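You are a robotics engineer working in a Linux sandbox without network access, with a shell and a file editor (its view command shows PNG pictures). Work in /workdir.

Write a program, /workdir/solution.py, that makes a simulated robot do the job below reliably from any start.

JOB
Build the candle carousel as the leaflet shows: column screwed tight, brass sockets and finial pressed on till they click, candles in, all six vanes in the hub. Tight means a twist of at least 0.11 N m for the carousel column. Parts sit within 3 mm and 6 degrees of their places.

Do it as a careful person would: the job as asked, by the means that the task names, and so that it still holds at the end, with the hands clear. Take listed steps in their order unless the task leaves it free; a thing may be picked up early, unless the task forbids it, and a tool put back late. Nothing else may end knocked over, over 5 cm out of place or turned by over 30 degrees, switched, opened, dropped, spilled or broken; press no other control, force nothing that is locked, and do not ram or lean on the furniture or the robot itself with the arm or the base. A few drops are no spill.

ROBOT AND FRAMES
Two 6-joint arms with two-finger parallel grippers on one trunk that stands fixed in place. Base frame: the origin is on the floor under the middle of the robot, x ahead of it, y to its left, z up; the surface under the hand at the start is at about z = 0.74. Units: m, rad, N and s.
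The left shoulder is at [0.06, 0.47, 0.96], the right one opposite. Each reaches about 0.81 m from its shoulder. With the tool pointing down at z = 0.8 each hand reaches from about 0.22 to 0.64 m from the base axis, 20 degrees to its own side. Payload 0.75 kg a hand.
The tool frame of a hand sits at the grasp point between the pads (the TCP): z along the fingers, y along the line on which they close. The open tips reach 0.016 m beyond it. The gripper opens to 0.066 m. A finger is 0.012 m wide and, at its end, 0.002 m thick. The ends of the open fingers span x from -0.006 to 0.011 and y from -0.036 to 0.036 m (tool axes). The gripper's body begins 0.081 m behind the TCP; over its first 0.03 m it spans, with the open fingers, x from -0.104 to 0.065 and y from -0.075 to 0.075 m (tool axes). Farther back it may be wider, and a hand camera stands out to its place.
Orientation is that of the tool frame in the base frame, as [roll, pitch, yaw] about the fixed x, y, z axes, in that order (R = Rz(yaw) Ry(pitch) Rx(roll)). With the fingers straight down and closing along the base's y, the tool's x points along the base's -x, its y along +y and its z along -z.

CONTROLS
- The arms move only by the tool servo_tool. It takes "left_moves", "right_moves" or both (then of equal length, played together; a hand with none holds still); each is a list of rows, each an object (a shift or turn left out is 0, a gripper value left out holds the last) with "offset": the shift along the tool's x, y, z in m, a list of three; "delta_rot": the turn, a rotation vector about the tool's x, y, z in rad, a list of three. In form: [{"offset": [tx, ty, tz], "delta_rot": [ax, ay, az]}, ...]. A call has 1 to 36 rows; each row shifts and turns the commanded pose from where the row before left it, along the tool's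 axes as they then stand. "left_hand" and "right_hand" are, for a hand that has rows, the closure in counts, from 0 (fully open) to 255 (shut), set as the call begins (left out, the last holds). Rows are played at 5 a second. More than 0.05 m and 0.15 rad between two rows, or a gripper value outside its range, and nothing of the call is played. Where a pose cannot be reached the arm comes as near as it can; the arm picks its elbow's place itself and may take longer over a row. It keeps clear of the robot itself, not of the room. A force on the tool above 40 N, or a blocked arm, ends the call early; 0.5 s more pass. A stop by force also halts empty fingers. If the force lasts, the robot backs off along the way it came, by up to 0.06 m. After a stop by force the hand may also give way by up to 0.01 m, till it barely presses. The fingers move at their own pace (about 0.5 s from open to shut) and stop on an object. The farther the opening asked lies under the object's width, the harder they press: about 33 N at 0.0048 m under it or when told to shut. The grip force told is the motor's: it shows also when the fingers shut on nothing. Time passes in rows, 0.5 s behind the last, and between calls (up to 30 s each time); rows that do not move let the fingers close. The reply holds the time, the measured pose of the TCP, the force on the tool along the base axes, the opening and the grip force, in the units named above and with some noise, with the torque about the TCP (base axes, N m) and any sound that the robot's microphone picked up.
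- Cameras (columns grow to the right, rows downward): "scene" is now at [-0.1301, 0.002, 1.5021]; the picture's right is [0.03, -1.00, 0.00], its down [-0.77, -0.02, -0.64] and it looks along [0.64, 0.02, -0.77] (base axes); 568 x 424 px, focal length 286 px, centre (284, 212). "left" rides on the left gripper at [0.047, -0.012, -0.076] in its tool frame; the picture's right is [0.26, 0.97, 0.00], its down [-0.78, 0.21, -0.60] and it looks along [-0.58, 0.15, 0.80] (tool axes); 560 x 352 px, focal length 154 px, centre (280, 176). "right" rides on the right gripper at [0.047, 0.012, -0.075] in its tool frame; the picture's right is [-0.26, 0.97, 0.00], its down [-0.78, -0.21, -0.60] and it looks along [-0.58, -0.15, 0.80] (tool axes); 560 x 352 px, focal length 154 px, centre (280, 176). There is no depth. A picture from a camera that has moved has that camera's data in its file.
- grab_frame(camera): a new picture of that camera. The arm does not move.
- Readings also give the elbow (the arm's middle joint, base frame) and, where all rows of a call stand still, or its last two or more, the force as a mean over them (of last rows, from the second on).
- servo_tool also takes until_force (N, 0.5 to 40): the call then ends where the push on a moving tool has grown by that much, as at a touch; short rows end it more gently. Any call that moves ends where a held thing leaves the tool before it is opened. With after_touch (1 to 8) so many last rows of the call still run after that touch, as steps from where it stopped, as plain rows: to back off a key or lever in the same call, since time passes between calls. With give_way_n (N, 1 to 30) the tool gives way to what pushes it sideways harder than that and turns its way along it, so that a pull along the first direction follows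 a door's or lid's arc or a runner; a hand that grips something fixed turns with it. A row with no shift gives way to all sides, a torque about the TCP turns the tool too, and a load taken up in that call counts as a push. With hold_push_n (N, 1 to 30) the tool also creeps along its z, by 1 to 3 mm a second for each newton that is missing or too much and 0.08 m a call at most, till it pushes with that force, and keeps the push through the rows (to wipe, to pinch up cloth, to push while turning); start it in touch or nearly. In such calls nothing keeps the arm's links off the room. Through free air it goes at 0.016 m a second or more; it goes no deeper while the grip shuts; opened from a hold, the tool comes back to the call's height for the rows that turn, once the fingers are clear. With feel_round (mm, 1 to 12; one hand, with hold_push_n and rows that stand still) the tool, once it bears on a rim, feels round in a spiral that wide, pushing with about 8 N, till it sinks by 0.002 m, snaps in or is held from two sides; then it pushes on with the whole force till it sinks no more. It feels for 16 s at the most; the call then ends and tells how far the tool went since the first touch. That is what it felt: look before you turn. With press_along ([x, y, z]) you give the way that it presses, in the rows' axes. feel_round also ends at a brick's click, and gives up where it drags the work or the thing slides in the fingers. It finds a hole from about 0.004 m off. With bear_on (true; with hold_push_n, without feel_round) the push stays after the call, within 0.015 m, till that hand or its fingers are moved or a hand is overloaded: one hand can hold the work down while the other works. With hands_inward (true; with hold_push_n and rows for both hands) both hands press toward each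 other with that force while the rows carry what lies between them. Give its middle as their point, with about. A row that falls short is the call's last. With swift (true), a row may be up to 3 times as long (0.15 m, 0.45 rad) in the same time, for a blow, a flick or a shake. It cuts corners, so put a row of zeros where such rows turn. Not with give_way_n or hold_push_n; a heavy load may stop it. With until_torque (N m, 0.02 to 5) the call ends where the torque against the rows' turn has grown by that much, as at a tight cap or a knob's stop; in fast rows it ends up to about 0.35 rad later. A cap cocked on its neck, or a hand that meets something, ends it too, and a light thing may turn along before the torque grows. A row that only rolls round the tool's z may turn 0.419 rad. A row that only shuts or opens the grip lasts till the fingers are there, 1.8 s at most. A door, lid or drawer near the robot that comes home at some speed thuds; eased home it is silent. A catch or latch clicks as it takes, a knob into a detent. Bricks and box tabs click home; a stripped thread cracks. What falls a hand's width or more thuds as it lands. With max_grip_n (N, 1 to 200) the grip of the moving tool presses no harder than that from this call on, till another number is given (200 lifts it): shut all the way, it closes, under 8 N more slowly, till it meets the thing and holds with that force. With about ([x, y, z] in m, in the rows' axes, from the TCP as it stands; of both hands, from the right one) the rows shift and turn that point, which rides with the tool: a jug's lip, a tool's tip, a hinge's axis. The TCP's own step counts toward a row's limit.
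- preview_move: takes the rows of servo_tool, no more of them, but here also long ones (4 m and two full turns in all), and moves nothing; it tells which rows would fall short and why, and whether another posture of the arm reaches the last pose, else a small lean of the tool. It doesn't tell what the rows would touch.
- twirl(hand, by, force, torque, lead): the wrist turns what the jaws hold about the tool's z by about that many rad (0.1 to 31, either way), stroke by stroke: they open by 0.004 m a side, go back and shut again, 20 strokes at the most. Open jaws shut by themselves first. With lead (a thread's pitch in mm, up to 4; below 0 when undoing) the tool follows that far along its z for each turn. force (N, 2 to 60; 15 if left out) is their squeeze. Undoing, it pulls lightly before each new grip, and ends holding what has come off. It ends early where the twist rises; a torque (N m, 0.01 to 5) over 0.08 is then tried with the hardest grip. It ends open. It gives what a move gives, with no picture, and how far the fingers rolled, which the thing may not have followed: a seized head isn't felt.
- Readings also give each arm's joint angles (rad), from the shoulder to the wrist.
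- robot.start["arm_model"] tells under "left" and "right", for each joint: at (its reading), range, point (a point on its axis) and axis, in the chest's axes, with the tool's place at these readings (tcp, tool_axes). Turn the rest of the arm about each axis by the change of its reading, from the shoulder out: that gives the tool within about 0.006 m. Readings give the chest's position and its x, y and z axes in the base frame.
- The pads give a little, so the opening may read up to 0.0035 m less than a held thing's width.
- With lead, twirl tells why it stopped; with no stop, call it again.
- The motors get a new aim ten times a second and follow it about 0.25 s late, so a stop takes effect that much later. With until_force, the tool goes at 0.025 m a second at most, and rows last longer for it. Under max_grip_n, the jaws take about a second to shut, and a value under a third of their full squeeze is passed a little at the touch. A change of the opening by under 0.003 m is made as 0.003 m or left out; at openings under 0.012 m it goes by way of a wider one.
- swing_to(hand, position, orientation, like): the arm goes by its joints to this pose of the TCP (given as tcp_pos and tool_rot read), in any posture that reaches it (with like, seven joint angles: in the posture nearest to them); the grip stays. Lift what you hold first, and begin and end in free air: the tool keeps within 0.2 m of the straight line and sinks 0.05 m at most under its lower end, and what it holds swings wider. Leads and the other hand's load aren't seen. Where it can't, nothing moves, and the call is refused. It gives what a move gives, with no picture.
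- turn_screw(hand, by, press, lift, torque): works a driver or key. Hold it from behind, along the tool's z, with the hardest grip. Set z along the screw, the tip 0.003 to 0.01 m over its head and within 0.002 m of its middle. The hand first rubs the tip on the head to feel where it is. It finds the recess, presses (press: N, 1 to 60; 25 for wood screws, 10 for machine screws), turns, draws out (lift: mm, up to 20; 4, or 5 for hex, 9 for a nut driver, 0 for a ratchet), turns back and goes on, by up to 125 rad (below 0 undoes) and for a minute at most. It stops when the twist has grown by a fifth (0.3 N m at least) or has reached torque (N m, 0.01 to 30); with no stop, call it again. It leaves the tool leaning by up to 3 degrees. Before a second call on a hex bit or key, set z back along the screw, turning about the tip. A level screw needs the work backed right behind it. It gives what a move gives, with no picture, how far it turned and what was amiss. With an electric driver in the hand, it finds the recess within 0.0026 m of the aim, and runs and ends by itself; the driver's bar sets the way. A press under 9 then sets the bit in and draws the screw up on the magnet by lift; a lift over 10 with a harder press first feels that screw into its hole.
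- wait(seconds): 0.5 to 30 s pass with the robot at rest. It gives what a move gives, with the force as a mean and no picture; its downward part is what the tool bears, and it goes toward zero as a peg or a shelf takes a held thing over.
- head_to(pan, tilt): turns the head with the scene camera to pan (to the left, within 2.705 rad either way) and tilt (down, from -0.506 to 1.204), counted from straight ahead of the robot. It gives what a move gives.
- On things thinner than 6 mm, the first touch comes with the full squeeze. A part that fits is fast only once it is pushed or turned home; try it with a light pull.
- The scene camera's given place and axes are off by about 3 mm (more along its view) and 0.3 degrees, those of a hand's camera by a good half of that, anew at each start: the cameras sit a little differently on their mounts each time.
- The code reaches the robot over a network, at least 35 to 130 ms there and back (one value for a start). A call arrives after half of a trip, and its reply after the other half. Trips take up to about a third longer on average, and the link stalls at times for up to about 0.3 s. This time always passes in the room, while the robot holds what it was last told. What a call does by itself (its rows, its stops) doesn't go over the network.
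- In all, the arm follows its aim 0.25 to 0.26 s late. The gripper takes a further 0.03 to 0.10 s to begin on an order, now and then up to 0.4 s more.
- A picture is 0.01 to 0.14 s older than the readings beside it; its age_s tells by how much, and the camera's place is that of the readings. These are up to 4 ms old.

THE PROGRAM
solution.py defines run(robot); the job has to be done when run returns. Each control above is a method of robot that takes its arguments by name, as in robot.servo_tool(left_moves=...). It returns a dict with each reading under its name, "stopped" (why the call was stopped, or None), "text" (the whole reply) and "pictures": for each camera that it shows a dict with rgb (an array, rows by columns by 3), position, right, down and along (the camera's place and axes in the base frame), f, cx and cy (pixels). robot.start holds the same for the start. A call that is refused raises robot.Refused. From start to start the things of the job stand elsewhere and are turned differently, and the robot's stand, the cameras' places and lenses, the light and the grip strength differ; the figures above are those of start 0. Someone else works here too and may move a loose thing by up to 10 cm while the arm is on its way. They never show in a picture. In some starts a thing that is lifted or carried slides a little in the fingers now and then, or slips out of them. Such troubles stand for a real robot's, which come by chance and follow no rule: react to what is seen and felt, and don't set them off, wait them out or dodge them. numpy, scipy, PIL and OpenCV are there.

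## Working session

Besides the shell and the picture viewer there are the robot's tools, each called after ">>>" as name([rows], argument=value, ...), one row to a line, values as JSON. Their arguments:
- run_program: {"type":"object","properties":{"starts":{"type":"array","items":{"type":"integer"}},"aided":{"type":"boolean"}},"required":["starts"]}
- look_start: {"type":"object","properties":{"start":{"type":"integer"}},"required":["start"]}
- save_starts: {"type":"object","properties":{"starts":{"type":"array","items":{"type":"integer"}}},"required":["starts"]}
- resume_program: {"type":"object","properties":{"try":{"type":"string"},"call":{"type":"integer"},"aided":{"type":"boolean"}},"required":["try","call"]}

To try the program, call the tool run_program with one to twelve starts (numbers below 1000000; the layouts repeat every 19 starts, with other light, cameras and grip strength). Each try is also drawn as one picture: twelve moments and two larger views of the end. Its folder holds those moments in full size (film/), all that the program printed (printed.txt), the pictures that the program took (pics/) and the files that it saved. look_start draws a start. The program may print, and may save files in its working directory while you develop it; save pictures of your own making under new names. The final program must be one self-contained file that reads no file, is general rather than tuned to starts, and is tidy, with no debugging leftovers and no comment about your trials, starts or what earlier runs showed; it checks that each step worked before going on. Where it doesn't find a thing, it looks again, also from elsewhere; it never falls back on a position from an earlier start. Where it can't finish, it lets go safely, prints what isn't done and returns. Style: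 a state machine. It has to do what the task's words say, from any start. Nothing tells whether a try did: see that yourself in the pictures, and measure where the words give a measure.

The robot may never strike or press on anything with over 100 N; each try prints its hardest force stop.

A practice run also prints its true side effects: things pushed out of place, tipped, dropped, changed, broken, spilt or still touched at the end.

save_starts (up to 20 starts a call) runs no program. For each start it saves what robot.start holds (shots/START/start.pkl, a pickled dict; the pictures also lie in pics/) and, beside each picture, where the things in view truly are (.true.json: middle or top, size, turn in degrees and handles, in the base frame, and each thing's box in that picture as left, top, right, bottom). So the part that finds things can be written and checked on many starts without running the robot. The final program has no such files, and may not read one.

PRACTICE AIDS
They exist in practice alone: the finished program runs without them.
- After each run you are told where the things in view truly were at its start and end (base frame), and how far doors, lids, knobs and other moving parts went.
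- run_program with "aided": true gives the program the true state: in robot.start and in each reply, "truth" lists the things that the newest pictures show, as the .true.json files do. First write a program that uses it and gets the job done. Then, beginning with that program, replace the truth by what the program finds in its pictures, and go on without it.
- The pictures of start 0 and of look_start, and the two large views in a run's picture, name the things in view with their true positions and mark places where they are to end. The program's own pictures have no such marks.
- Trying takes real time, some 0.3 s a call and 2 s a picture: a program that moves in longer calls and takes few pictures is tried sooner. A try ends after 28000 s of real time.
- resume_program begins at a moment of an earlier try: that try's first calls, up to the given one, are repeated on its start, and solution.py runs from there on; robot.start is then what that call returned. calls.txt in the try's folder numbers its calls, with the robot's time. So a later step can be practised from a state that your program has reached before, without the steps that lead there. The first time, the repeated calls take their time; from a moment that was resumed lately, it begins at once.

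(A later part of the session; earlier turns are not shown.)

```bash
cd /workdir/dev; cat m1_kin.py m4_world.py m5_parts.py m6_arm.py
```

```text
"""Builds the candle carousel: column, sockets, candles, hub, vanes, finial."""
import collections
import copy
import functools
import itertools

import cv2
import numpy as np
from scipy import ndimage
from scipy.spatial import ConvexHull, cKDTree
from scipy.spatial.transform import Rotation

# ---------------------------------------------------------------- geometry

EX, EY, EZ = np.eye(3)
HANDS = ('left', 'right')


def unit(v):
    v = np.asarray(v, float)
    return v / np.maximum(np.linalg.norm(v, axis=-1, keepdims=True), 1e-12)


def norm(v):
    return np.linalg.norm(v, axis=-1)


def wrap(angle, period=2 * np.pi):
    return (angle + period / 2) % period - period / 2


def turn(axis, angle):
    """Homogeneous turn about coordinate axis 0, 1 or 2; the angle may be an array."""
    angle = np.asarray(angle, float)
    T = np.zeros(angle.shape + (4, 4))
    i, j = (axis + 1) % 3, (axis + 2) % 3
    T[..., axis, axis] = T[..., 3, 3] = 1
    T[..., i, i] = T[..., j, j] = np.cos(angle)
    T[..., j, i] = np.sin(angle)
    T[..., i, j] = -np.sin(angle)
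    return T


def shift(x, y=None, z=None):
    p = np.asarray(x, float) if y is None else np.stack(np.broadcast_arrays(x, y, z), -1)
    T = np.zeros(p.shape[:-1] + (4, 4)) + np.eye(4)
    T[..., :3, 3] = p
    return T


def pose(position, rotvec=(0, 0, 0)):
    T = shift(position)
    T[..., :3, :3] = Rotation.from_rotvec(rotvec).as_matrix()
    return T


def rotvec(T):
    return Rotation.from_matrix(T[..., :3, :3]).as_rotvec()


def inv(T):
    out = np.zeros_like(T)
    out[..., :3, :3] = np.swapaxes(T[..., :3, :3], -1, -2)
    out[..., :3, 3] = -np.einsum('...ij,...j->...i', out[..., :3, :3], T[..., :3, 3])
    out[..., 3, 3] = 1
    return out


def apply(T, points):
    """Points (n, 3) or one point under one pose or a stack of poses."""
    points = np.asarray(points, float)
    if points.ndim == 1:
        return T[..., :3, :3] @ points + T[..., :3, 3]
    return points @ np.swapaxes(T[..., :3, :3], -1, -2) + T[..., None, :3, 3]


def turned(T, vector, centre=None):
    """T turned by a base-frame rotation vector about a point (its own origin by default)."""
    centre = T[:3, 3] if centre is None else np.asarray(centre)
    return pose(centre, vector) @ shift(-centre) @ T


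def arc(a, b):
    """The least rotation vector that takes direction a to direction b."""
    axis = np.cross(a, b)
    if norm(axis) < 1e-9 and np.dot(a, b) < 0:
        axis = np.cross(a, EX if abs(a[0]) < 0.9 else EY) * 1e-9
    return unit(axis) * np.arctan2(norm(axis), np.dot(a, b))


def angle_between(a, b):
    return np.arccos(np.clip(np.sum(unit(a) * unit(b), -1), -1, 1))


def blend(A, B, s):
    return pose(A[:3, 3] + s * (B[:3, 3] - A[:3, 3]), s * rotvec(B @ inv(A))) @ shift(-A[:3, 3]) @ A


def laid(down):
    """The turn about the origin that makes a direction (or each of several) point down."""
    return turn(1, np.arccos(np.clip(-down[..., 2], -1, 1))) @ turn(2, -np.arctan2(down[..., 1], down[..., 0]))


def levelled(T, height):
    return shift(T[0, 3], T[1, 3], height) @ turn(2, np.arctan2(T[1, 0], T[0, 0]))


def alike(T, reference, order):
    """T spun about its z axis toward a reference pose, by whole parts of a turn, or freely if order is 0."""
    M = inv(T) @ reference
    spin = np.arctan2(M[1, 0] - M[0, 1], M[0, 0] + M[1, 1])
    return T @ turn(2, spin - wrap(spin, 2 * np.pi / order) if order else spin)


def hand_pose(position, azimuth=0.0, lean=0.0, roll=0.0):
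    """Fingers down, leaning to point toward the azimuth, the camera trailing when roll is 0."""
    return shift(position) @ turn(2, azimuth) @ turn(1, np.pi - np.asarray(lean)) @ turn(2, roll)


# -------------------------------------------------------------- kinematics

class Chain:
    """One arm's links, with the errors of its readings (joint zeros, sag, camera seat)."""

    UPPER = np.array([0.05955, 0.0, 0.3])
    FORE, HAND = 0.3, 0.2
    LOW = np.array([-3.0, -1.75, 0.30, -2.98, -1.78, -2.98])
    HIGH = np.array([3.0, 1.20, 2.95, 2.98, 2.14, 2.98])
    SPREAD = np.array([.03, .03, .03, .08, .05, .05] + [.002] * 3 + [.004] * 3 + [.008] * 3)

    def __init__(self, hand, start):
        self.side = 1 if hand == 'right' else -1
        self.shoulder = np.array(start['chest position']) + start['arm_model'][hand]['point'][1]
        self.seat = inv(read_pose(start, hand)) @ camera_pose(start['pictures'][hand])
        self.error = np.zeros(len(self.SPREAD))

    def frames(self, q):
        """Elbow, wrist and tool frames for joint angles (..., 6)."""
        q = np.moveaxis(np.asarray(q, float), -1, 0)
        s = self.side
        elbow = shift(self.shoulder) @ turn(2, s * q[0]) @ turn(1, q[1]) @ shift(self.UPPER)
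        wrist = elbow @ turn(1, q[2] - np.pi / 2) @ shift(self.FORE, 0, 0) @ turn(0, s * q[3])
        tool = wrist @ turn(1, q[4]) @ turn(0, s * q[5]) @ turn(1, np.pi / 2) @ shift(0, 0, self.HAND)
        return elbow, wrist, tool

    def forward(self, q):
        return self.frames(q)[2]

    def inverse(self, T, flip=1):
        """Joint angles with the wrist bent the way that flip says; NaN out of reach."""
        d = T[..., :3, 3] - self.HAND * T[..., :3, 2] - self.shoulder
        azimuth, upper = np.arctan2(d[..., 1], d[..., 0]), norm(self.UPPER)
        crank = np.arctan2(self.UPPER[0], self.UPPER[2])
        c = (norm(d) ** 2 - upper ** 2 - self.FORE ** 2) / (2 * upper * self.FORE)
        bend = np.arccos(np.where(abs(c) <= 1, c, np.nan))
        lift = np.arctan2(norm(d[..., :2]), d[..., 2]) \
            - np.arctan2(self.FORE * np.sin(bend), upper + self.FORE * np.cos(bend))
        M = inv(turn(2, azimuth) @ turn(1, lift + bend - np.pi / 2)) @ T @ turn(1, -np.pi / 2)
        pitch = flip * np.arccos(np.clip(M[..., 0, 0], -1, 1))
        twist = np.arctan2(flip * M[..., 1, 0], -flip * M[..., 2, 0])
        N = inv(turn(0, twist) @ turn(1, pitch)) @ M
        roll = np.arctan2(N[..., 2, 1], N[..., 1, 1])
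        s = self.side
        return np.stack([s * azimuth, lift - crank, bend + crank, s * twist, pitch, s * roll], -1)

    def inverse_near(self, T, q):
        options = np.stack([self.inverse(T, 1), self.inverse(T, -1)])
        options[..., [3, 5]] = q[[3, 5]] + wrap(options[..., [3, 5]] - q[[3, 5]])
        return options[int(abs(options[1, 3] - q[3]) < abs(options[0, 3] - q[3]))]

    def offsets(self, q, error=None):
        """True joint angles less their readings."""
        e = self.error if error is None else error
        q = np.asarray(q, float)
        fore = np.sin(q[..., 1] + q[..., 2])
        hand = np.sin(q[..., 1] + q[..., 2]) * np.cos(q[..., 4]) \
            + np.cos(q[..., 1] + q[..., 2]) * np.sin(q[..., 4]) * np.cos(q[..., 3])
        out = np.zeros(q.shape) + e[:6]
        out[..., 1] += e[12] * (np.sin(q[..., 1] + 0.2) + fore - 1.5)
        out[..., 2] += e[13] * (fore + 0.4 * hand - 1.1)
        out[..., 4] += e[14] * hand
        return out

    def correction(self, q, error=None):
        """Takes a pose as it is read at joint readings q to the true one."""
        return self.forward(q + self.offsets(q, error)) @ inv(self.forward(q))

    def true_camera(self, T, q, error=None):
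        e = self.error if error is None else error
        return self.correction(q, e) @ T @ pose(e[6:9], e[9:12])

    def allowed(self, q_true, margin=0.0):
        q = q_true - self.offsets(np.nan_to_num(q_true))
        return np.all((q >= self.LOW + margin) & (q <= self.HIGH - margin), -1)


def read_pose(reply, hand):
    return pose(reply[hand + '_tcp_pos'], Rotation.from_euler('xyz', reply[hand + '_tool_rot']).as_rotvec())


def read_joints(reply, hand):
    return np.array(reply[hand + '_joint angles'])[[0, 1, 3, 4, 5, 6]]


def camera_pose(picture):
    axes = np.array([picture['right'], picture['down'], picture['along']]).T
    return pose(picture['position'], Rotation.from_matrix(axes).as_rotvec())


# --------------------------------------------------------------- clearance

def slabs(*layers):
    return np.vstack([box(xs, ys, (z,)) for z, xs, ys in layers])


class Gripper:
    """The hand's bulk in its tool frame; a finger is given from its tip's inner face outward."""

    TIP = np.array([0.003, 0.0, 0.016])
    WIDEST = 0.066
    FINGER = slabs((16, (-1.2, 7.2), (0, 1.8)), (-50, (-21, 27), (7, 10)), (-33, (-14, 17), (28,)),
                   (-44, (-14, 17), (35,)), (-78, (-16, 20), (9, 30))) / 1000
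    BODY = [p / 1000 for p in (
        box((-20, 32), (-77, 77), (-102, -77)),
        slabs((-72, (46, 58), (-24, 24)), (-82, (30, 66), (-24, 24)), (-94, (30, 58), (-24, 24))),
        slabs((-94, (-102, -92), (-25, 25)), (-120, (-113, -40), (-25, 25)), (-140, (-80, -40), (-25, 25))),
        box((-42, 20), (-27, 27), (-135, -86)), lathe((43, -135), (43, -225), count=12))]
    FOREARM = 0.04

    def __init__(self):
        self.finger, self.body = Field([self.FINGER], 0.001, 0.03), Field(self.BODY, 0.003, 0.04)
        self.finger_planes = planes_of(self.FINGER)
        self.bulk = np.vstack(self.BODY)

    def fingers(self, opening):
        return [(self.FINGER + [0, opening / 2, 0]) * [1, side, 1] for side in (-1, 1)]

    def finger_gap(self, local, opening):
        return self.finger(np.stack([local[..., 0], abs(local[..., 1]) - opening / 2, local[..., 2]], -1))

    def finger_depths(self, view, seat):
        """For each pixel of a hand camera, the depth at which a finger hides what lies beyond."""
        height, width = view.rgb.shape[:2]
        pixels = np.stack(np.meshgrid(np.arange(0.5, width, 2), np.arange(0.5, height, 2)), -1)
        rays = np.dstack([(pixels - view.centre) / view.f, np.ones(pixels.shape[:2])]) @ seat[:3, :3].T
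        depth = np.full(pixels.shape[:2], np.inf, np.float32)
        for side in (-1, 1):
            mirror = np.array([1, side, 1])
            enter, leave = ray_spans(self.finger_planes, seat[:3, 3] * mirror - [0, view.opening / 2, 0], rays * mirror)
            depth = np.where((enter < leave) & (leave > 0), np.minimum(depth, enter), depth)
        depth[-12:] = 0
        return cv2.resize(ndimage.minimum_filter(depth, 3).astype(np.float32), (width, height), interpolation=cv2.INTER_NEAREST)

# ------------------------------------------------------------------- parts

def vane_blade():
    outline = [(36.3, 7.6), (92.5, 18.7), (99.3, 15.85), (103.7, 9.35)]
    flat = np.array([(x, side * y, z) for x, y in outline for side in (-1, 1) for z in (-1.45, 1.45)])
    return apply(shift(0, 0, 5.9) @ turn(0, np.radians(28.5)), flat)


TABLE_HEIGHT, MAT_THICKNESS, MAT_HALF = 0.74, 0.010, np.array([0.16, 0.39])
PIN_PLACES = [pose((0.062 * np.cos(a), 0.062 * np.sin(a), 0.018)) for a in np.pi / 4 + np.arange(4) * np.pi / 2]
VANE_PLACES = [turn(2, a) @ shift(0.01635, 0, 0.02) for a in np.arange(6) * np.pi / 3]
DROOP = turn(1, np.radians(3))
RACK_PLACES = {'vane': [shift(x, y, 0.0145) @ DROOP for x in (-0.135, 0.02) for y in (0.17, 0.245, 0.32)],
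               'candle': [shift(x, -0.33, 0.0) for x in (-0.105, -0.035, 0.035, 0.105)]}
SLOTS = {'column': ('foot', [shift(0, 0, 0.018)]), 'socket': ('foot', PIN_PLACES), 'candle': ('socket', [shift(0, 0, 0.0103)]),
         'hub': ('column', [shift(0, 0, 0.14)]), 'vane': ('hub', [T @ DROOP for T in VANE_PLACES]),
         'finial': ('column', [shift(0, 0, 0.170)])}
SQUARE = np.array([[1, 1, 0], [-1, 1, 0], [-1, -1, 0], [1, -1, 0]])

SHAPES = {
    'foot': Shape([('dark', lathe((85, 0), (85, 13.6), (80.8, 18), count=72)),
                   ('brass', lathe((3.9, 18), (3.9, 28.5), (2.8, 29.7), count=12))]
                  + [('brass', lathe((2.8, 18), (3.0, 23), (2.0, 24.2), count=12, centre=1000 * T[:2, 3]))
                     for T in PIN_PLACES], spacing=2.5, order=4),
    'column': Shape([('wood', lathe((15, 0), (15, 14), (11, 20))), ('wood', lathe((11, 20), (11, 95))),
                     ('wood', lathe((11, 95), (13.7, 102), (9, 110))), ('wood', lathe((9, 110), (9, 138))),
                     ('brass', lathe((8, 138), (8, 140))), (None, lathe((2.25, 140), (2.25, 179), (1, 180.3), count=12))],
                    [(ring(4, 0, 16), -EZ)], 2.0),
    'socket': Shape([('brass', lathe((9, 0), (9, 8))), ('brass', lathe((9, 7), (15, 9.3), (15, 10.3))),
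                     ('brass', lathe((9.85, 10.3), (9.85, 24.9)))],
                    [(ring(6.8, 24.9), EZ), (ring(3.1, 0, 16), -EZ)], 1.0),
    'candle': Shape([('red', lathe((6.5, 0), (6.5, 61), (1.8, 71), count=24)), (None, lathe((0.9, 71), (0.9, 79), count=6))]),
    'hub': Shape([('dark', lathe((27.55, 0), (27.55, 20), count=6, phase=np.pi / 6))],
                 [(apply(T, SQUARE * 0.0039) * 1000, EZ) for T in VANE_PLACES] + [(ring(2.2, 20, 16), EZ)], 1.2, order=6),
    'vane': Shape([('cream', vane_blade()), ('wood', box((-4.4, 39.7), (-4.9, 4.9), (0, 11.5))),
                   ('wood', box((-4, 4), (-4, 4), (-13, 0)))], order=1),
    'finial': Shape([('brass', lathe((7.6, 0), (7.6, 15.3), (6.15, 19), (2.35, 24), (0.4, 26)))],
                    [(ring(3.2, 0, 16), -EZ)], 1.0),
    'mat': Shape([('green', box((-160, 160), (-390, 390), (-10, 0)))], spacing=8),
    'racks': Shape([('wood', box((x - 12.5, x + 12.5), (157.5, 332.5), (0, 14))) for x in (-135, 20)]
                   + [('wood', box((-125, 125), (-349, -311), (0, 16))), ('wood', lathe((3, 0), (3, 10), count=8, centre=(108, -151)))],
                   spacing=2.5),
    'leaflet': Shape([('cream', slabs((1.5, (0, 150), (-210, 210)), (261, (150,), (-210, 210))))], spacing=6),
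    'other kit': Shape([(None, box((72, 300), (430, 750), (-10, 0))), (None, box((130, 300), (445, 750), (0, 130)))], spacing=7),
    'trunk': Shape([(None, box((145, 175), (-700, 700), (760, 840)))], spacing=10),
}


class Thing:
    """A part or fixture, loose at a pose or riding at a place on its host."""

    def __init__(self, kind, place, host=None):
        self.kind, self.shape, self.place, self.host = kind, SHAPES[kind], place, host

    @property
    def T(self):
        return self.place if self.host is None else self.host.T @ self.place

    @property
    def middle(self):
        return apply(self.T, self.shape.middle)


def carousel(T):
    """The finished carousel on a foot at T, in the order of building."""
    parts = [Thing('foot', T)]
    for kind, (host_kind, places) in SLOTS.items():
        parts += [Thing(kind, place, host) for host in parts if host.kind == host_kind for place in places]
    return parts


def heights(mat, points):
    """How high points lie over the table, or over the mat at its pose."""
    local = apply(inv(mat), points)
    return local[..., 2] + MAT_THICKNESS * ((abs(local[..., 0]) > MAT_HALF[0]) | (abs(local[..., 1]) > MAT_HALF[1]))


class Space:
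    """The room around the things, as they stand at one moment."""

    def __init__(self, gripper, mat, things):
        self.gripper, self.mat = gripper, mat.T
        points = [apply(mat.T, mat.shape.points)] + [apply(t.T, t.shape.skin) for t in things if t is not mat]
        self.points = np.vstack(points).astype(np.float32)
        self.tall = self.points[self.points[:, 2] > self.mat[2, 3] + 0.06]

    def part_gap(self, shape, T):
        near = self.points[norm(self.points - apply(T, shape.middle).astype(np.float32)) < shape.radius + 0.03]
        return shape.field(apply(inv(T), near)).min(initial=0.03)

    def gaps(self, chain, postures, opening, load=None):
        """The least clearance of the arm, and of a load (shape, pose in the tool), at each posture."""
        outline = np.vstack(self.gripper.fingers(opening))
        for elbow, wrist, tool in zip(*chain.frames(postures)):
            local = (self.points - tool[:3, 3].astype(np.float32)) @ tool[:3, :3].astype(np.float32)
            local = local[(abs(local[:, 0] + 0.02) < 0.13) & (abs(local[:, 1]) < 0.11) & (abs(local[:, 2] + 0.1) < 0.16)]
            link = wrist[:3, 3] - elbow[:3, 3]
            along = np.clip((self.tall - elbow[:3, 3]) @ link / (link @ link), 0, 1)
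            gap = min(self.gripper.finger_gap(local, opening).min(initial=0.03),
                      self.gripper.body(local).min(initial=0.04) - 0.004,
                      norm(self.tall - elbow[:3, 3] - along[:, None] * link).min(initial=1) - Gripper.FOREARM - 0.01,
                      heights(self.mat, apply(tool, outline)).min() + 0.002,
                      heights(self.mat, apply(tool, self.gripper.bulk)).min() - 0.004)
            if load is not None:
                shape, T = load[0], tool @ load[1]
                gap = min(gap, self.part_gap(shape, T), heights(self.mat, apply(T, shape.corners)).min())
            yield gap

# -------------------------------------------------------------------- arms

class Trouble(Exception):
    """A step did not go as it was meant to."""


class Arm:
    """Moves one arm in true joint angles, allowing for reading errors and the joints' play."""

    STIFFNESS = np.array([43.0, 265.0, 227.0, 60.0, 60.0, 10.0])
    SCATTER = np.array([0.7, 3.0, 4.0, 2.0, 2.5, 2.0]) / 1000
    JOINT_SETS = np.array(list(itertools.product((0, 1), repeat=6)))

    def __init__(self, robot, hand, rig, gripper):
        self.robot, self.hand, self.rig, self.gripper = robot, hand, rig, gripper
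        self.chain = rig.chain[hand]
        self.play = np.array([[-3, -32, -9, -7, -9, -7], [3, -4, 4, 7, 5, 7]]) / 1000
        self.heading, self.lag, self.heard = np.zeros(6), np.zeros(6), ''
        self.depths, self.sample, self.load = {}, robot.start['pictures'][hand], None
        self.note(robot.start)
        self.aim, self.goal = read_pose(robot.start, hand), self.q

    def note(self, reply):
        self.reply = reply
        self.heard += ''.join(word for word in ('snap', 'click') if word in reply.get('text', ''))
        self.readings = read_joints(reply, self.hand)
        self.opening = reply[self.hand + '_gripper_width']
        self.force = np.array(reply.get(self.hand + '_mean force', reply[self.hand + '_ft_force']))
        return reply

    @property
    def T(self):
        return self.chain.correction(self.readings) @ read_pose(self.reply, self.hand)

    @property
    def q(self):
        rough = self.readings + self.chain.offsets(self.readings)
        fine = self.chain.inverse_near(self.T, rough)
        return fine if np.all(abs(fine - rough) < 0.01) else rough

    @property
    def seat(self):
        return self.chain.seat @ pose(self.chain.error[6:9], self.chain.error[9:12])

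    def lens(self, picture=None):
        """A view of this hand's camera that knows what the fingers now hide."""
        view = View(self.hand, picture or self.sample, self.readings, round(self.opening / 5e-4) * 5e-4)
        if view.opening not in self.depths:
            self.depths = dict(list(self.depths.items())[-5:])
            self.depths[view.opening] = self.gripper.finger_depths(view, self.seat)
        view.near = self.depths[view.opening]
        return view

    def look(self):
        view = self.lens(self.robot.grab_frame(camera=self.hand)['pictures'][self.hand])
        view.T, view.tool = self.rig.true_camera(view), self.T
        return view

    def rows(self, aims):
        """Rows that take the commanded pose through these true joint angles."""
        if not np.all(self.chain.allowed(aims, -0.05)):
            raise Trouble('a pose is out of reach')
        rows = []
        for T in self.chain.forward(aims - self.chain.offsets(aims)):
            start = self.aim
            count = int(max(norm(T[:3, 3] - start[:3, 3]) / 0.048, norm(rotvec(T @ inv(start))) / 0.147)) + 1
            for k in range(count):
                step = inv(self.aim) @ blend(start, T, (k + 1) / count)
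                offset, spin = step[:3, 3].round(4), rotvec(step).round(3)
                self.aim = self.aim @ pose(offset, spin)
                rows.append({'offset': offset.tolist(), 'delta_rot': spin.tolist()})
        return rows

    def send(self, rows, opening=None, **options):
        if opening is not None:
            options[self.hand + '_hand'] = int(np.clip(np.interp(opening, [0, 0.0015, 0.066], [255, 252, 0]), 0, 255))
        for first in range(0, len(rows), 36):
            self.note(self.robot.servo_tool(**{self.hand + '_moves': rows[first:first + 36]}, **options))
            if self.reply['stopped']:
                self.aim, self.goal = read_pose(self.reply, self.hand), self.q
                raise Trouble(self.reply['stopped'])
        return self.reply

    def rest(self, count=1, **options):
        return self.send([{'offset': [0, 0, 0]}] * count, **options)

    def follow(self, path, trim=0.0, rest=0, **options):
        """Run along true joint angles through free air, leading each joint by its play."""
        aims, run = [], np.zeros(6)
        for q in path:
            step = q - self.goal
            heading = np.where(abs(step) > 0.0015, np.sign(step), self.heading)
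            run = np.where(heading == self.heading, run, 0) + abs(step)
            self.heading, self.goal = heading, q
            self.lag = self.play.mean(0) + 0.45 * heading * np.ptp(self.play, axis=0) + trim
            aims.append(q + self.lag)
        reply = self.send(self.rows(np.array(aims)) + [{'offset': [0, 0, 0]}] * rest, **options)
        lag = aims[-1] - self.q
        if np.all(abs(lag) < 0.08) and not np.any(trim) and self.load is None:
            for j in np.flatnonzero(run > 0.06):
                edge = int(self.heading[j] > 0)
                self.play[edge, j] += 0.4 * (lag[j] - self.play[edge, j])
        return reply

    def line(self, A, B, step=0.02):
        """True joint angles along the straight way between two poses."""
        count = int(max(norm(B[:3, 3] - A[:3, 3]) / step, norm(rotvec(B @ inv(A))) / 0.12)) + 1
        return self.chain.inverse(np.array([blend(A, B, (k + 1) / count) for k in range(count)]))

    def sweep(self, a, b):
        """True joint angles along the straight way between two postures."""
        fine = a + np.linspace(0, 1, 41)[:, None] * (b - a)
        T = self.chain.forward(fine)
        cost = np.maximum(norm(np.diff(T[:, :3, 3], axis=0)) / 0.04, norm(rotvec(T[1:] @ inv(T[:-1]))) / 0.135)
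        cost = np.r_[0, np.cumsum(np.maximum(cost, abs(b - a).max() / 40 / 0.16) + 1e-9)]
        count = int(cost[-1]) + 1
        return a + np.interp(np.arange(1, count + 1) / count * cost[-1], cost, np.linspace(0, 1, 41))[:, None] * (b - a)

    def glide(self, T, step=0.02, **options):
        return self.follow(self.line(self.chain.forward(self.goal), T, step), **options)

    def ease(self, *poses):
        """Glide from pose to pose, making up each time for what was missed the time before."""
        trim = 0.0
        for T in poses:
            self.glide(T, 0.012, trim=trim, rest=2)
            trim = trim + 0.8 * np.clip(self.goal - self.q, -0.02, 0.02)

    def rates(self, point):
        """How a point of the tool frame moves and turns with each joint (6 x 6)."""
        T, moved = self.chain.forward(self.q), self.chain.forward(self.q + 1e-6 * np.eye(6))
        return np.c_[apply(moved, point) - apply(T, point), rotvec(moved @ inv(T))].T / 1e-6

    def nudge(self, change, load=0.0, rest=2):
        """Change some joints a little; the others get aims in the middle of their play, which holds them."""
        before, heading = self.q, np.sign(change)
        self.lag = self.play.mean(0) + 0.5 * heading * np.ptp(self.play, axis=0)
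        aim = before + change + self.lag + load
        self.send(self.rows(aim[None]) + [{'offset': [0, 0, 0]}] * rest)
        self.goal, self.heading = self.q, heading
        return self.q - before

    def settle(self, T, point=Gripper.TIP, within=(0.0004, 0.0012, 0.015), tries=10):
        """Bring a point of the tool frame onto its mark at T, within (across, up, turn)."""
        weight = 1 / np.repeat(within, (2, 1, 3))
        for attempt in range(tries + 1):
            miss = np.r_[apply(T, point) - apply(self.T, point), rotvec(T @ inv(self.T))] * weight
            if max(norm(miss[:2]), abs(miss[2]), norm(miss[3:])) < 1 or attempt == tries:
                break
            J = self.rates(point) * weight[:, None] * self.SCATTER
            options = J * self.JOINT_SETS[:, None]
            across = np.swapaxes(options, 1, 2)
            changes = np.linalg.solve(across @ options + 0.003 * np.eye(6), (across @ miss)[..., None])[..., 0]
            cost = norm(changes @ J.T - miss) ** 2 + 0.003 * norm(changes) ** 2 + 0.3 * self.JOINT_SETS @ np.sum(J * J, 0)
            change = (changes * self.JOINT_SETS)[1 + cost[1:].argmin()] * self.SCATTER
            short = change - self.nudge(change)
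            for j in np.flatnonzero(change):
                self.play[int(change[j] > 0), j] += 0.4 * np.clip(short[j], -3 * self.SCATTER[j], 3 * self.SCATTER[j])
        return miss / weight

    def sink(self, point, level):
        """Lower a point of the tool frame by the shoulder alone, to a level or till it is held up. Gives its place."""
        aim = height = apply(self.T, point)[2]
        while height > level + 0.0005 and height - aim < 0.003:
            aim = max(min(aim, height) - 0.0025, level - 0.0031)
            self.nudge(np.eye(6)[1] * (aim - height) / self.rates(point)[2, 1])
            height = apply(self.T, point)[2]
        return apply(self.T, point)

    def steer(self, aim, steps, rest):
        """Take the joints' aims evenly from where they are to new ones."""
        before = self.chain.inverse_near(self.aim, self.readings)
        before = before + self.chain.offsets(before)
        self.send(self.rows(np.linspace(before, aim, steps + 1)[1:]) + [{'offset': [0, 0, 0]}] * rest)

    def bear(self, T, force=(0, 0, 0), point=Gripper.TIP, steps=2, rest=1):
        """Go on to T with the lag that the joints now have, bearing on a point with a force."""
        q = self.chain.inverse(T)
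        rates = (apply(self.chain.forward(q + 1e-5 * np.eye(6)), point) - apply(T, point)) / 1e-5
        self.steer(q + self.lag + rates @ np.asarray(force, float) / self.STIFFNESS, steps, rest)
        self.goal = q

    def roll(self, T, force):
        """Turn the wrist on to a pose while bearing down with a force."""
        q = self.chain.inverse(T)
        aim = q + self.play.mean(0)
        aim[1] = q[1] + self.play[1, 1] - force * self.rates(np.zeros(3))[2, 1] / self.STIFFNESS[1]
        self.steer(aim, 4, 2)
        self.goal = self.q

    def resync(self):
        """Make the commanded pose known again, after calls that have shifted it by themselves."""
        q = self.q + self.play.mean(0)
        q = q - self.chain.offsets(q)
        self.aim, self.goal = self.chain.forward(q), self.q
        self.note(self.robot.swing_to(hand=self.hand, position=self.aim[:3, 3].tolist(), like=np.insert(q, 2, 0).tolist(),
                                      orientation=Rotation.from_matrix(self.aim[:3, :3]).as_euler('xyz').tolist()))
```

```bash
cd /workdir/dev; cat mb_job.py
```

```text
# ---------------------------------------------------------------- building

class Fitting:
    """How a part goes home (mm): its leading point's height in its own frame, how far above its
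    seat it first meets its host and comes to rest, and from how far off it still finds its way."""

    def __init__(self, lead, touch, rest, capture, clicks=False):
        self.lead, self.touch, self.rest, self.capture = lead / 1000 * EZ, touch / 1000, rest / 1000, capture / 1000
        self.clicks = clicks


FITTING = {'column': Fitting(0, 11.5, 5, 1.3), 'socket': Fitting(0, 6.2, 0, 1.3, clicks=True),
           'candle': Fitting(0, 14.6, 0, 1.1), 'hub': Fitting(0, 40.3, 0, 1.8),
           'vane': Fitting(-13, 13, 0, 1.1), 'finial': Fitting(0, 14.3, 0, 1.2, clicks=True)}


class Hunch:
    """Where a hole may lie about its mark, given the places where it was not."""

    STEP = 0.00025

    def __init__(self, capture, vague):
        self.capture, self.grid = capture, (np.moveaxis(np.indices((65, 65)), 0, -1) - 32) * self.STEP
        apart = np.sum((self.grid @ np.linalg.inv(0.0007 ** 2 * np.eye(2) + np.outer(vague, vague))) * self.grid, -1)
        self.odds = (1 + apart / 3) ** -2.5

    def best(self):
        chance = ndimage.gaussian_filter(self.odds, 0.6 * self.capture / self.STEP)
        return self.grid.reshape(-1, 2)[chance.argmax()]

    def rule_out(self, place):
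        self.odds *= 1 - 0.9 / (1 + (norm(self.grid - place) / self.capture) ** 6)


class Builder:
    """The state machine. Each state is a method that gives the next state."""

    def __init__(self, robot):
        self.rng = np.random.default_rng(0)
        self.body = Body(robot, self.rng)
        self.bench, self.planner = Bench(self.body, self.rng), Planner(self.body.rig, self.body.gripper, self.rng)
        self.model, self.sited, self.tight = None, False, False
        self.part = self.slot = self.leg = self.arm = None
        self.ghost, self.cleared, self.last_seen = [], [], None
        self.attempts = collections.Counter()

    def run(self, state=None):
        state = state or self.survey
        while state:
            checkpoint(self, state)  #dev
            self.attempts[state.__name__] += 1
            if self.attempts[state.__name__] > 12:
                state = self.finish
            try:
                state = state()
            except (Trouble, self.body.robot.Refused) as trouble:
                print(f'{state.__name__}: {trouble}')
                state = None if state == self.finish else self.recover
        undone = [part.kind for part in self.bench.parts if part not in self.bench.built]
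        undone += [] if self.tight else ['tightening the column']
        print('Not done: ' + ', '.join(undone) if undone else 'The carousel is built.')

    def progress(self):
        self.attempts.clear()
        return self.choose

    # ---- deciding

    def survey(self):
        for arm in self.body.arms.values():
            arm.resync()
            arm.follow(arm.sweep(arm.goal, self.body.waiting_posture(arm)), opening=0.03)
        self.bench.survey()
        return self.choose

    def seek(self):
        """Look for missing parts: first where one was last seen, then all over the table."""
        if self.last_seen is not None and self.attempts['seek'] < 3:
            self.bench.seek(self.last_seen, 0.06 + 0.05 * self.attempts['seek'], 5)
        else:
            self.bench.seek(self.bench.mat.T[:3, 3], 1.0, 12)
        return self.finish if self.bench.missing() and self.attempts['seek'] > 4 else self.choose

    def choose_site(self):
        """Pick a place on the mat for the foot where one arm reaches all round the carousel."""
        bench = self.bench
        places = apply(bench.mat.T, box(np.linspace(-0.085, 0.075, 17), np.arange(-0.21, 0.021, 0.01), (0,)))
        loose = np.array([thing.middle for thing in bench.loose])
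        points = [apply(thing.T, thing.shape.skin[::5])[:, :2] for thing in bench.loose]
        crowd = sum(np.clip((0.135 - cKDTree(p).query(places[:, :2])[0]) / 0.035, 0, 1) for p in points)
        options = []
        for arm in self.body.arms.values():
            away = (places - arm.chain.shoulder)[:, :2]
            far = np.clip((norm((loose - arm.chain.shoulder)[:, :2]) - 0.58) / 0.08, 0, 1).sum()
            cost = (np.maximum(norm(away) - 0.49, 0) / 0.03) ** 2 + crowd + 0.7 * far + 3 * norm(places - bench.foot.T[:3, 3])
            options += zip(cost, shift(places) @ turn(2, np.arctan2(away[:, 1], away[:, 0])))
        space = Space(self.body.gripper, bench.mat, bench.fixtures)
        for _, T in sorted(options, key=lambda option: option[0]):
            if self.planner.plan(bench.foot, T, space):
                log('site', mm(apply(inv(bench.mat.T), T[:3, 3])), [round(norm((T[:3, 3] - a.chain.shoulder)[:2]), 3) for a in self.body.arms.values()])  #dev
                self.model = carousel(T)
                return self.choose
        raise Trouble('the foot is out of reach')

    def plan(self, favour=None):
        here = self.bench.space(self.part)
        there = Space(self.body.gripper, self.bench.mat, self.bench.things(self.part) + self.ghost) if self.ghost else None
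        self.leg = self.planner.plan(self.part, self.slot.T, here, there, favour)
        if self.leg:
            self.arm = self.body.arms[self.leg.hand]
        log('plan', self.part.kind, 'aside' if self.ghost else '', describe(self))  #dev
        return self.leg is not None

    def in_the_way(self, part):
        """Sets up the moving of a part if the carousel would cover it or keep the hand from it."""
        self.part, self.slot = part, next(slot for slot in self.model if slot.kind == part.kind)
        self.ghost = self.model[:self.model.index(self.slot)]
        distance = norm((apply(part.T, part.shape.skin) - self.model[0].T[:3, 3])[:, :2]).min()
        if distance < 0.1 or distance > 0.2:
            return distance < 0.1
        with_it, without = (self.planner.plan(part, self.slot.T, Space(self.body.gripper, self.bench.mat, self.bench.fixtures + ghost))
                            for ghost in (self.ghost, []))
        return without is not None and (with_it is None or with_it.cost > without.cost + 3)

    def clear_site(self):
        """Set aside what is in the way, then bring the foot to its site."""
        for part in self.bench.loose:
            if part not in self.cleared:
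                if not self.in_the_way(part):
                    self.cleared.append(part)
                elif self.plan():
                    return self.approach
        self.part, self.slot, self.ghost = self.bench.foot, self.model[0], []
        return self.approach if self.plan() else self.choose_site

    def choose(self):
        """Decide what comes next in the leaflet's order."""
        bench = self.bench
        slots = [part for part in bench.parts if part not in bench.built]
        if bench.missing():
            return self.seek
        if not self.sited:
            return self.clear_site if self.model else self.choose_site
        if not self.tight and bench.parts[1] in bench.built:
            return self.screw
        if not slots:
            return self.inspect
        near = min((arm.chain.shoulder for arm in self.body.arms.values()), key=lambda p: norm(p - bench.foot.middle))
        self.slot = max((slot for slot in slots if slot.kind == slots[0].kind), key=lambda slot: norm(slot.middle - near))
        self.ghost, last = [], self.part
        for self.part in sorted((part for part in bench.loose if part.kind == self.slot.kind),
                                key=lambda part: (part is not last) * norm(part.middle - bench.foot.middle)):
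            if self.plan():
                return self.approach
        raise Trouble(f'no way to take a {self.slot.kind}')

    # ---- taking

    def approach(self):
        """Look at the part from close by, and plan its grip anew on what is seen."""
        bench, arm, part, before = self.bench, self.arm, self.part, self.part.T @ self.leg.grip
        space = bench.space()
        marks = apply(before, Gripper.TIP + box(*[(-0.012, 0.012)] * 2, (-0.005,)))
        self.views = self.body.look_from(arm, glances(arm, space, before @ shift(0, 0, -0.03), marks, 3, self.rng), space)
        if not self.views:
            raise Trouble('no room to look at it')
        if not bench.refit(part, self.views):
            return self.lose(part.middle)
        if not self.plan(before):
            return self.choose
        move = inv(before) @ part.T @ self.leg.grip
        alike_ = self.arm is arm and norm(move[:3, 3]) < 0.025 and norm(rotvec(move)) < 0.7
        return self.grasp if alike_ or self.attempts['approach'] % 3 == 0 else self.approach

    def lose(self, place):
        """The part is not where it was thought to be."""
        self.last_seen = place
        if self.part is self.bench.foot:
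            self.bench.refind_carousel()
        elif self.part in self.bench.loose:
            self.bench.loose.remove(self.part)
        return self.choose

    def grasp(self):
        bench, arm, part, leg = self.bench, self.arm, self.part, self.leg
        tool = part.T @ leg.grip
        self.body.travel(arm, arm.chain.inverse(tool @ shift(0, 0, -Planner.BACK)), bench.space(), opening=leg.opening)
        arm.ease(tool @ shift(0, 0, -0.02), tool @ shift(0, 0, -0.008))
        view = arm.look()
        fit = refine(part.shape, part.T, self.views + [view], bench.around(part), reach=(2, 1.5, 1.2), spread=(0.002, 0.015))
        own = refine(part.shape, fit.T, [view], bench.around(part), reach=(1.5,), spread=(1e-4, 0.002))
        log('close', round(fit.score, 2), round(own.score, 2), change(part.T, fit.T, part.shape))  #dev
        note('close', [view], [(part.shape, fit.T)])  #dev
        if own.score < 0.3 and own.seen > 15:
            arm.glide(tool @ shift(0, 0, -Planner.BACK))
            return self.approach
        T = fit.T
        miss = arm.settle(T @ leg.grip, within=(0.001, 0.001, 0.025), tries=6)
        planned, held = inv(leg.grip), inv(arm.T) @ T
        arm.rest(6, opening=0, max_grip_n=HANDLING[part.kind].squeeze)
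        log('shut', mm(miss[:3]), 'width', mm(arm.opening), mm(leg.width))  #dev
        if not -0.004 < arm.opening - leg.width < 0.0015:
            raise Trouble(f'the fingers did not close on the {part.kind} as meant')
        x, _, z = apply(held @ leg.grip, Gripper.TIP)
        arm.load = part.shape, shift(x, 0, z) @ turn(1, rotvec(held @ leg.grip)[1]) @ shift(-Gripper.TIP) @ planned
        (bench.built if part is bench.foot else bench.loose).remove(part)
        arm.glide(shift(0, 0, HANDLING[part.kind].rise) @ T @ leg.grip, 0.008, rest=2)
        self.check_grip(arm.look())
        return self.mount if leg.final and part is not bench.foot else self.set_down

    def check_grip(self, view):
        """Follow any sliding of the held part between the fingers."""
        arm, (shape, held) = self.arm, self.arm.load
        if arm.opening < self.leg.width - 0.005:
            raise Trouble(f'the {self.part.kind} has left the fingers')
        lens = copy.copy(view)
        lens.T, lens.hiders = arm.seat, []
        fit = refine(shape, held, [lens], reach=(4, 3, 2, 1.5, 1.2), spread=(0.001, 0.0001, 0.001, 0.003, 0.02, 0.003))
        log('held', round(fit.score, 2), round(fit.seen), change(held, fit.T, shape), 'w', mm(arm.opening))  #dev
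        note('held', [lens], [(shape, fit.T), (shape, held)])  #dev
        if fit.score > 0.35:
            arm.load = shape, fit.T

    # ---- putting

    def let_go(self):
        arm = self.arm
        arm.nudge(np.zeros(6), rest=1)
        T = arm.T @ arm.load[1]
        arm.rest(4, opening=self.leg.opening, max_grip_n=200)
        arm.load = None
        return T

    def back_off(self):
        self.arm.glide(self.arm.T @ shift(0, 0, -Planner.BACK), 0.01)

    def set_down(self):
        """Put the held part on the mat: where it was planned, else wherever there is room."""
        bench, arm, part, leg = self.bench, self.arm, self.part, self.leg
        space = bench.space()
        target = None if leg.target is None else self.planner.target(part.kind, arm, leg, space, leg.target[None])
        if target is None and part is not bench.foot:
            target = self.planner.target(part.kind, arm, leg, space, *self.planner.resting_places(part.kind, space))
        if target is None:
            target = part.T
        self.body.travel(arm, arm.chain.inverse(shift(0, 0, HANDLING[part.kind].rise) @ target @ inv(arm.load[1])), space, rest=2)
        self.check_grip(arm.look())
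        tool = target @ inv(arm.load[1])
        arm.ease(shift(0, 0, 0.011) @ tool, shift(0, 0, 0.004) @ tool)
        arm.settle(shift(0, 0, 0.003) @ tool, within=(0.004, 0.002, 0.025), tries=4)
        end = arm.sink(Gripper.TIP, apply(tool, Gripper.TIP)[2] - 0.0005)
        log('down', mm(end - apply(tool, Gripper.TIP)))  #dev
        part.place = shift(*(self.let_go()[:2, 3] - target[:2, 3]), 0) @ target
        (bench.built if part is bench.foot else bench.loose).insert(0, part)
        self.back_off()
        if part is bench.foot:
            self.sited = leg.target is not None
            return self.progress()
        return self.progress() if self.ghost else self.choose

    def mount(self):
        """Find the held part's place by sight, then feel for it."""
        bench, arm, slot, fitting = self.bench, self.arm, self.slot, FITTING[self.slot.kind]
        space, rise = bench.space(), shift(0, 0, HANDLING[slot.kind].rise)
        spins = slot.shape.order or 48
        goal = self.planner.target(slot.kind, arm, self.leg, space, slot.T @ turn(2, 2 * np.pi * np.arange(spins) / spins))
        if goal is None or self.attempts['mount'] % 4 == 0:
            self.leg.target = None
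            return self.set_down
        marks = apply(goal, fitting.lead + fitting.touch * EZ + ring(0.009, 0, 6))
        views = self.body.look_from(arm, glances(arm, space, rise @ goal @ inv(arm.load[1]), marks, 3, self.rng), space)
        if not views:
            raise Trouble('no room to look at its place')
        self.check_grip(views[-1])
        if not bench.refit_built(slot.host, views, arm):
            bench.refind_carousel()
            return self.mount
        goal = alike(slot.T, goal, slot.shape.order)
        tool, point = goal @ inv(arm.load[1]), apply(arm.load[1], fitting.lead)
        mark = apply(tool, point)
        self.body.travel(arm, arm.chain.inverse(rise @ tool), space)
        hunch = Hunch(fitting.capture, np.cross(tool[:3, 1], EZ)[:2] * (0.0005 + 0.012 * norm(point - Gripper.TIP)))
        arm.ease(shift(0, 0, fitting.touch + 0.006) @ tool)
        for _ in range(5):
            aim = np.r_[hunch.best(), fitting.touch]
            way = arm.rates(point)[:3, 1]
            arm.heard = ''
            arm.settle(shift(aim + 0.0025 * way / way[2]) @ tool, point)
            reached = arm.sink(point, mark[2] + fitting.touch - 0.0045) - mark
            log('peck', mm(aim[:2]), mm(reached), 'tool', mm(reached * [1, 1, 0] @ tool[:3, :3]))  #dev
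            if self.drive_home(shift(*reached[:2], 0) @ tool, point, reached[2]):
                bench.built.append(slot)
                slot.place = alike(slot.place, inv(slot.host.T) @ self.let_go(), slot.shape.order and slot.kind != 'hub')
                self.back_off()
                return self.check
            hunch.rule_out(reached[:2])
            arm.glide(shift(*reached[:2], fitting.touch + 0.004) @ tool, 0.006, rest=1)
        arm.glide(rise @ tool, 0.01)
        return self.mount

    def drive_home(self, tool, point, height):
        """Take a part that has come down this far on to its seat, if it has found its way."""
        arm, fitting = self.arm, FITTING[self.slot.kind]
        seat = apply(tool, point)[2]
        if fitting.touch > 0.008:
            if height > fitting.touch - 0.003:
                return False
            while height > fitting.rest + 0.007:
                level = max(height - 0.008, fitting.rest + 0.004)
                arm.settle(shift(0, 0, level) @ tool, point, (0.001, 0.002, 0.03), tries=2)
                height = apply(arm.T, point)[2] - seat
                log('slide', mm(level), mm(apply(arm.T, point) - apply(tool, point)), arm.force)  #dev
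                if height > level + 0.005:
                    break
            height = arm.sink(point, seat + fitting.rest - 0.001)[2] - seat
            log('sunk', mm(height), arm.force)  #dev
        if not fitting.clicks:
            return height < fitting.rest + 0.003
        for force in (5, 11, 17, 22, 27, 32):
            if arm.heard:
                break
            arm.bear(shift(0, 0, min(height, 0.004)) @ tool, -force * EZ, point, rest=2)
            log('press', force, mm(apply(arm.T, point) - apply(tool, point)), arm.force, arm.heard)  #dev
        return bool(arm.heard)

    def check(self):
        """See that the part stays in its place with the fingers off."""
        bench, arm, slot = self.bench, self.arm, self.slot
        space = bench.space()
        views = self.body.look_from(arm, glances(arm, space, arm.T, apply(slot.T, slot.shape.probes[0][::6]), 2, self.rng), space)
        expected = shift(0, 0, FITTING[slot.kind].rest) @ slot.T
        fit = refine(slot.shape, expected, views, bench.around(slot), reach=(5, 4, 3, 2, 1.5, 1.2), spread=(0.004, 0.08))
        log('check', slot.kind, round(fit.score, 2), round(fit.seen), change(expected, fit.T, slot.shape))  #dev
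        note('check', views, [(slot.shape, fit.T)])  #dev
        if slot.kind == 'hub':
            slot.place = alike(slot.place, inv(slot.host.T) @ fit.T, 0)
        if fit.score > 0.3 and norm(fit.T[:3, 3] - expected[:3, 3]) < 0.004:
            return self.progress()
        bench.built.remove(slot)
        if fit.score > 0.45:
            bench.loose.append(Thing(slot.kind, fit.T))
        self.last_seen = slot.middle
        return self.choose

    # ---- screwing

    def screw(self):
        """Turn the column down from above, stroke by stroke, till the twist has risen and stays up."""
        bench, column = self.bench, self.bench.parts[1]
        arm = self.arm = min(self.body.arms.values(), key=lambda arm: norm(arm.chain.shoulder - column.middle))
        space, side = bench.space(), arm.chain.side

        def grip(height, roll):
            q = arm.chain.inverse(column.T @ hand_pose(height * EZ))
            return arm.chain.forward(np.r_[q[:5], side * roll])

        above = grip(0.21, -2.6)
        views = self.body.look_from(arm, glances(arm, space, above, apply(column.T, ring(0.012, 0.12, 6)), 3, self.rng), space)
        fit = refine(column.shape, shift(0, 0, 0.003) @ column.T, views, bench.around(column), reach=(6, 4, 3, 2, 1.5, 1.2),
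                     spread=(0.004, 0.004, 0.004, 0.02, 0.02, 0.1))
        log('column', round(fit.score, 2), change(column.T, fit.T, column.shape))  #dev
        note('column', views, [(column.shape, fit.T)])  #dev
        if fit.score < 0.35:
            bench.refind_carousel()
            return self.screw
        bench.foot.place = shift(*(fit.T[:2, 3] - column.T[:2, 3]), 0) @ bench.foot.T
        self.body.travel(arm, arm.chain.inverse(above), space, opening=0.04)
        height, twists = 0.134 + fit.T[2, 3] - column.T[2, 3], []
        arm.ease(grip(height + 0.03, -2.6), grip(height + 0.003, -2.6))
        for stroke in range(9):
            arm.settle(grip(height, -2.6), np.zeros(3), (0.0007, 0.002, 0.02))
            arm.rest(5, opening=0, max_grip_n=200)
            if not 0.013 < arm.opening < 0.029:
                raise Trouble('the fingers did not close on the column')
            for roll in np.linspace(-2.6, 2.8, 13):
                height = arm.T[2, 3] - column.T[2, 3]
                arm.roll(grip(height, roll), 6)
                twists.append(np.mean([arm.reply[arm.hand + '_wrist_torque'][2]]
                                      + [arm.rest()[arm.hand + '_wrist_torque'][2] for _ in range(1)]))
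                rise = min(twists[-3:]) - np.percentile(twists, 35)
                if len(twists) > 8 and rise > 0.09:
                    break
            log('stroke', stroke, mm(height), mm(arm.T[:2, 3] - column.T[:2, 3]), np.round(twists[-13:], 2))  #dev
            arm.nudge(np.zeros(6), rest=1)
            arm.rest(3, opening=0.036)
            if len(twists) > 8 and rise > 0.09:
                log('rise', np.mean(twists[-3:]) - np.percentile(twists, 35))  #dev
                self.tight = True
                break
            height = max(0.134, height)
            arm.follow(arm.sweep(arm.goal, arm.chain.inverse(grip(height + 0.002, -2.6))))
            arm.resync()
        arm.glide(shift(0, 0, 0.07) @ arm.T, 0.015)
        return self.progress() if self.tight else self.choose

    # ---- ending

    def inspect(self):
        return self.finish

    def recover(self):
        """After a mishap: get clear, and carry on with the part if it is still held."""
        arm = self.body.busy
        if arm is None:
            return self.choose
        arm.resync()
        if arm.load and arm.opening > self.leg.width - 0.005:
            arm.glide(shift(0, 0, 0.6 * HANDLING[self.part.kind].rise) @ arm.T, 0.01)
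            return self.mount if self.leg.final and self.part is not self.bench.foot else self.set_down
        if arm.load:
            self.last_seen, arm.load = apply(arm.T, Gripper.TIP), None
            if self.part is self.bench.foot:
                self.bench.built.insert(0, self.part)
                self.bench.refind_carousel()
        arm.rest(3, opening=min(arm.opening + 0.014, Gripper.WIDEST), max_grip_n=200)
        arm.glide(arm.T @ shift(0, 0, -0.03), 0.01)
        return self.choose

    def finish(self):
        self.body.park(self.bench.space())


def run(robot):
    Builder(robot).run()
```

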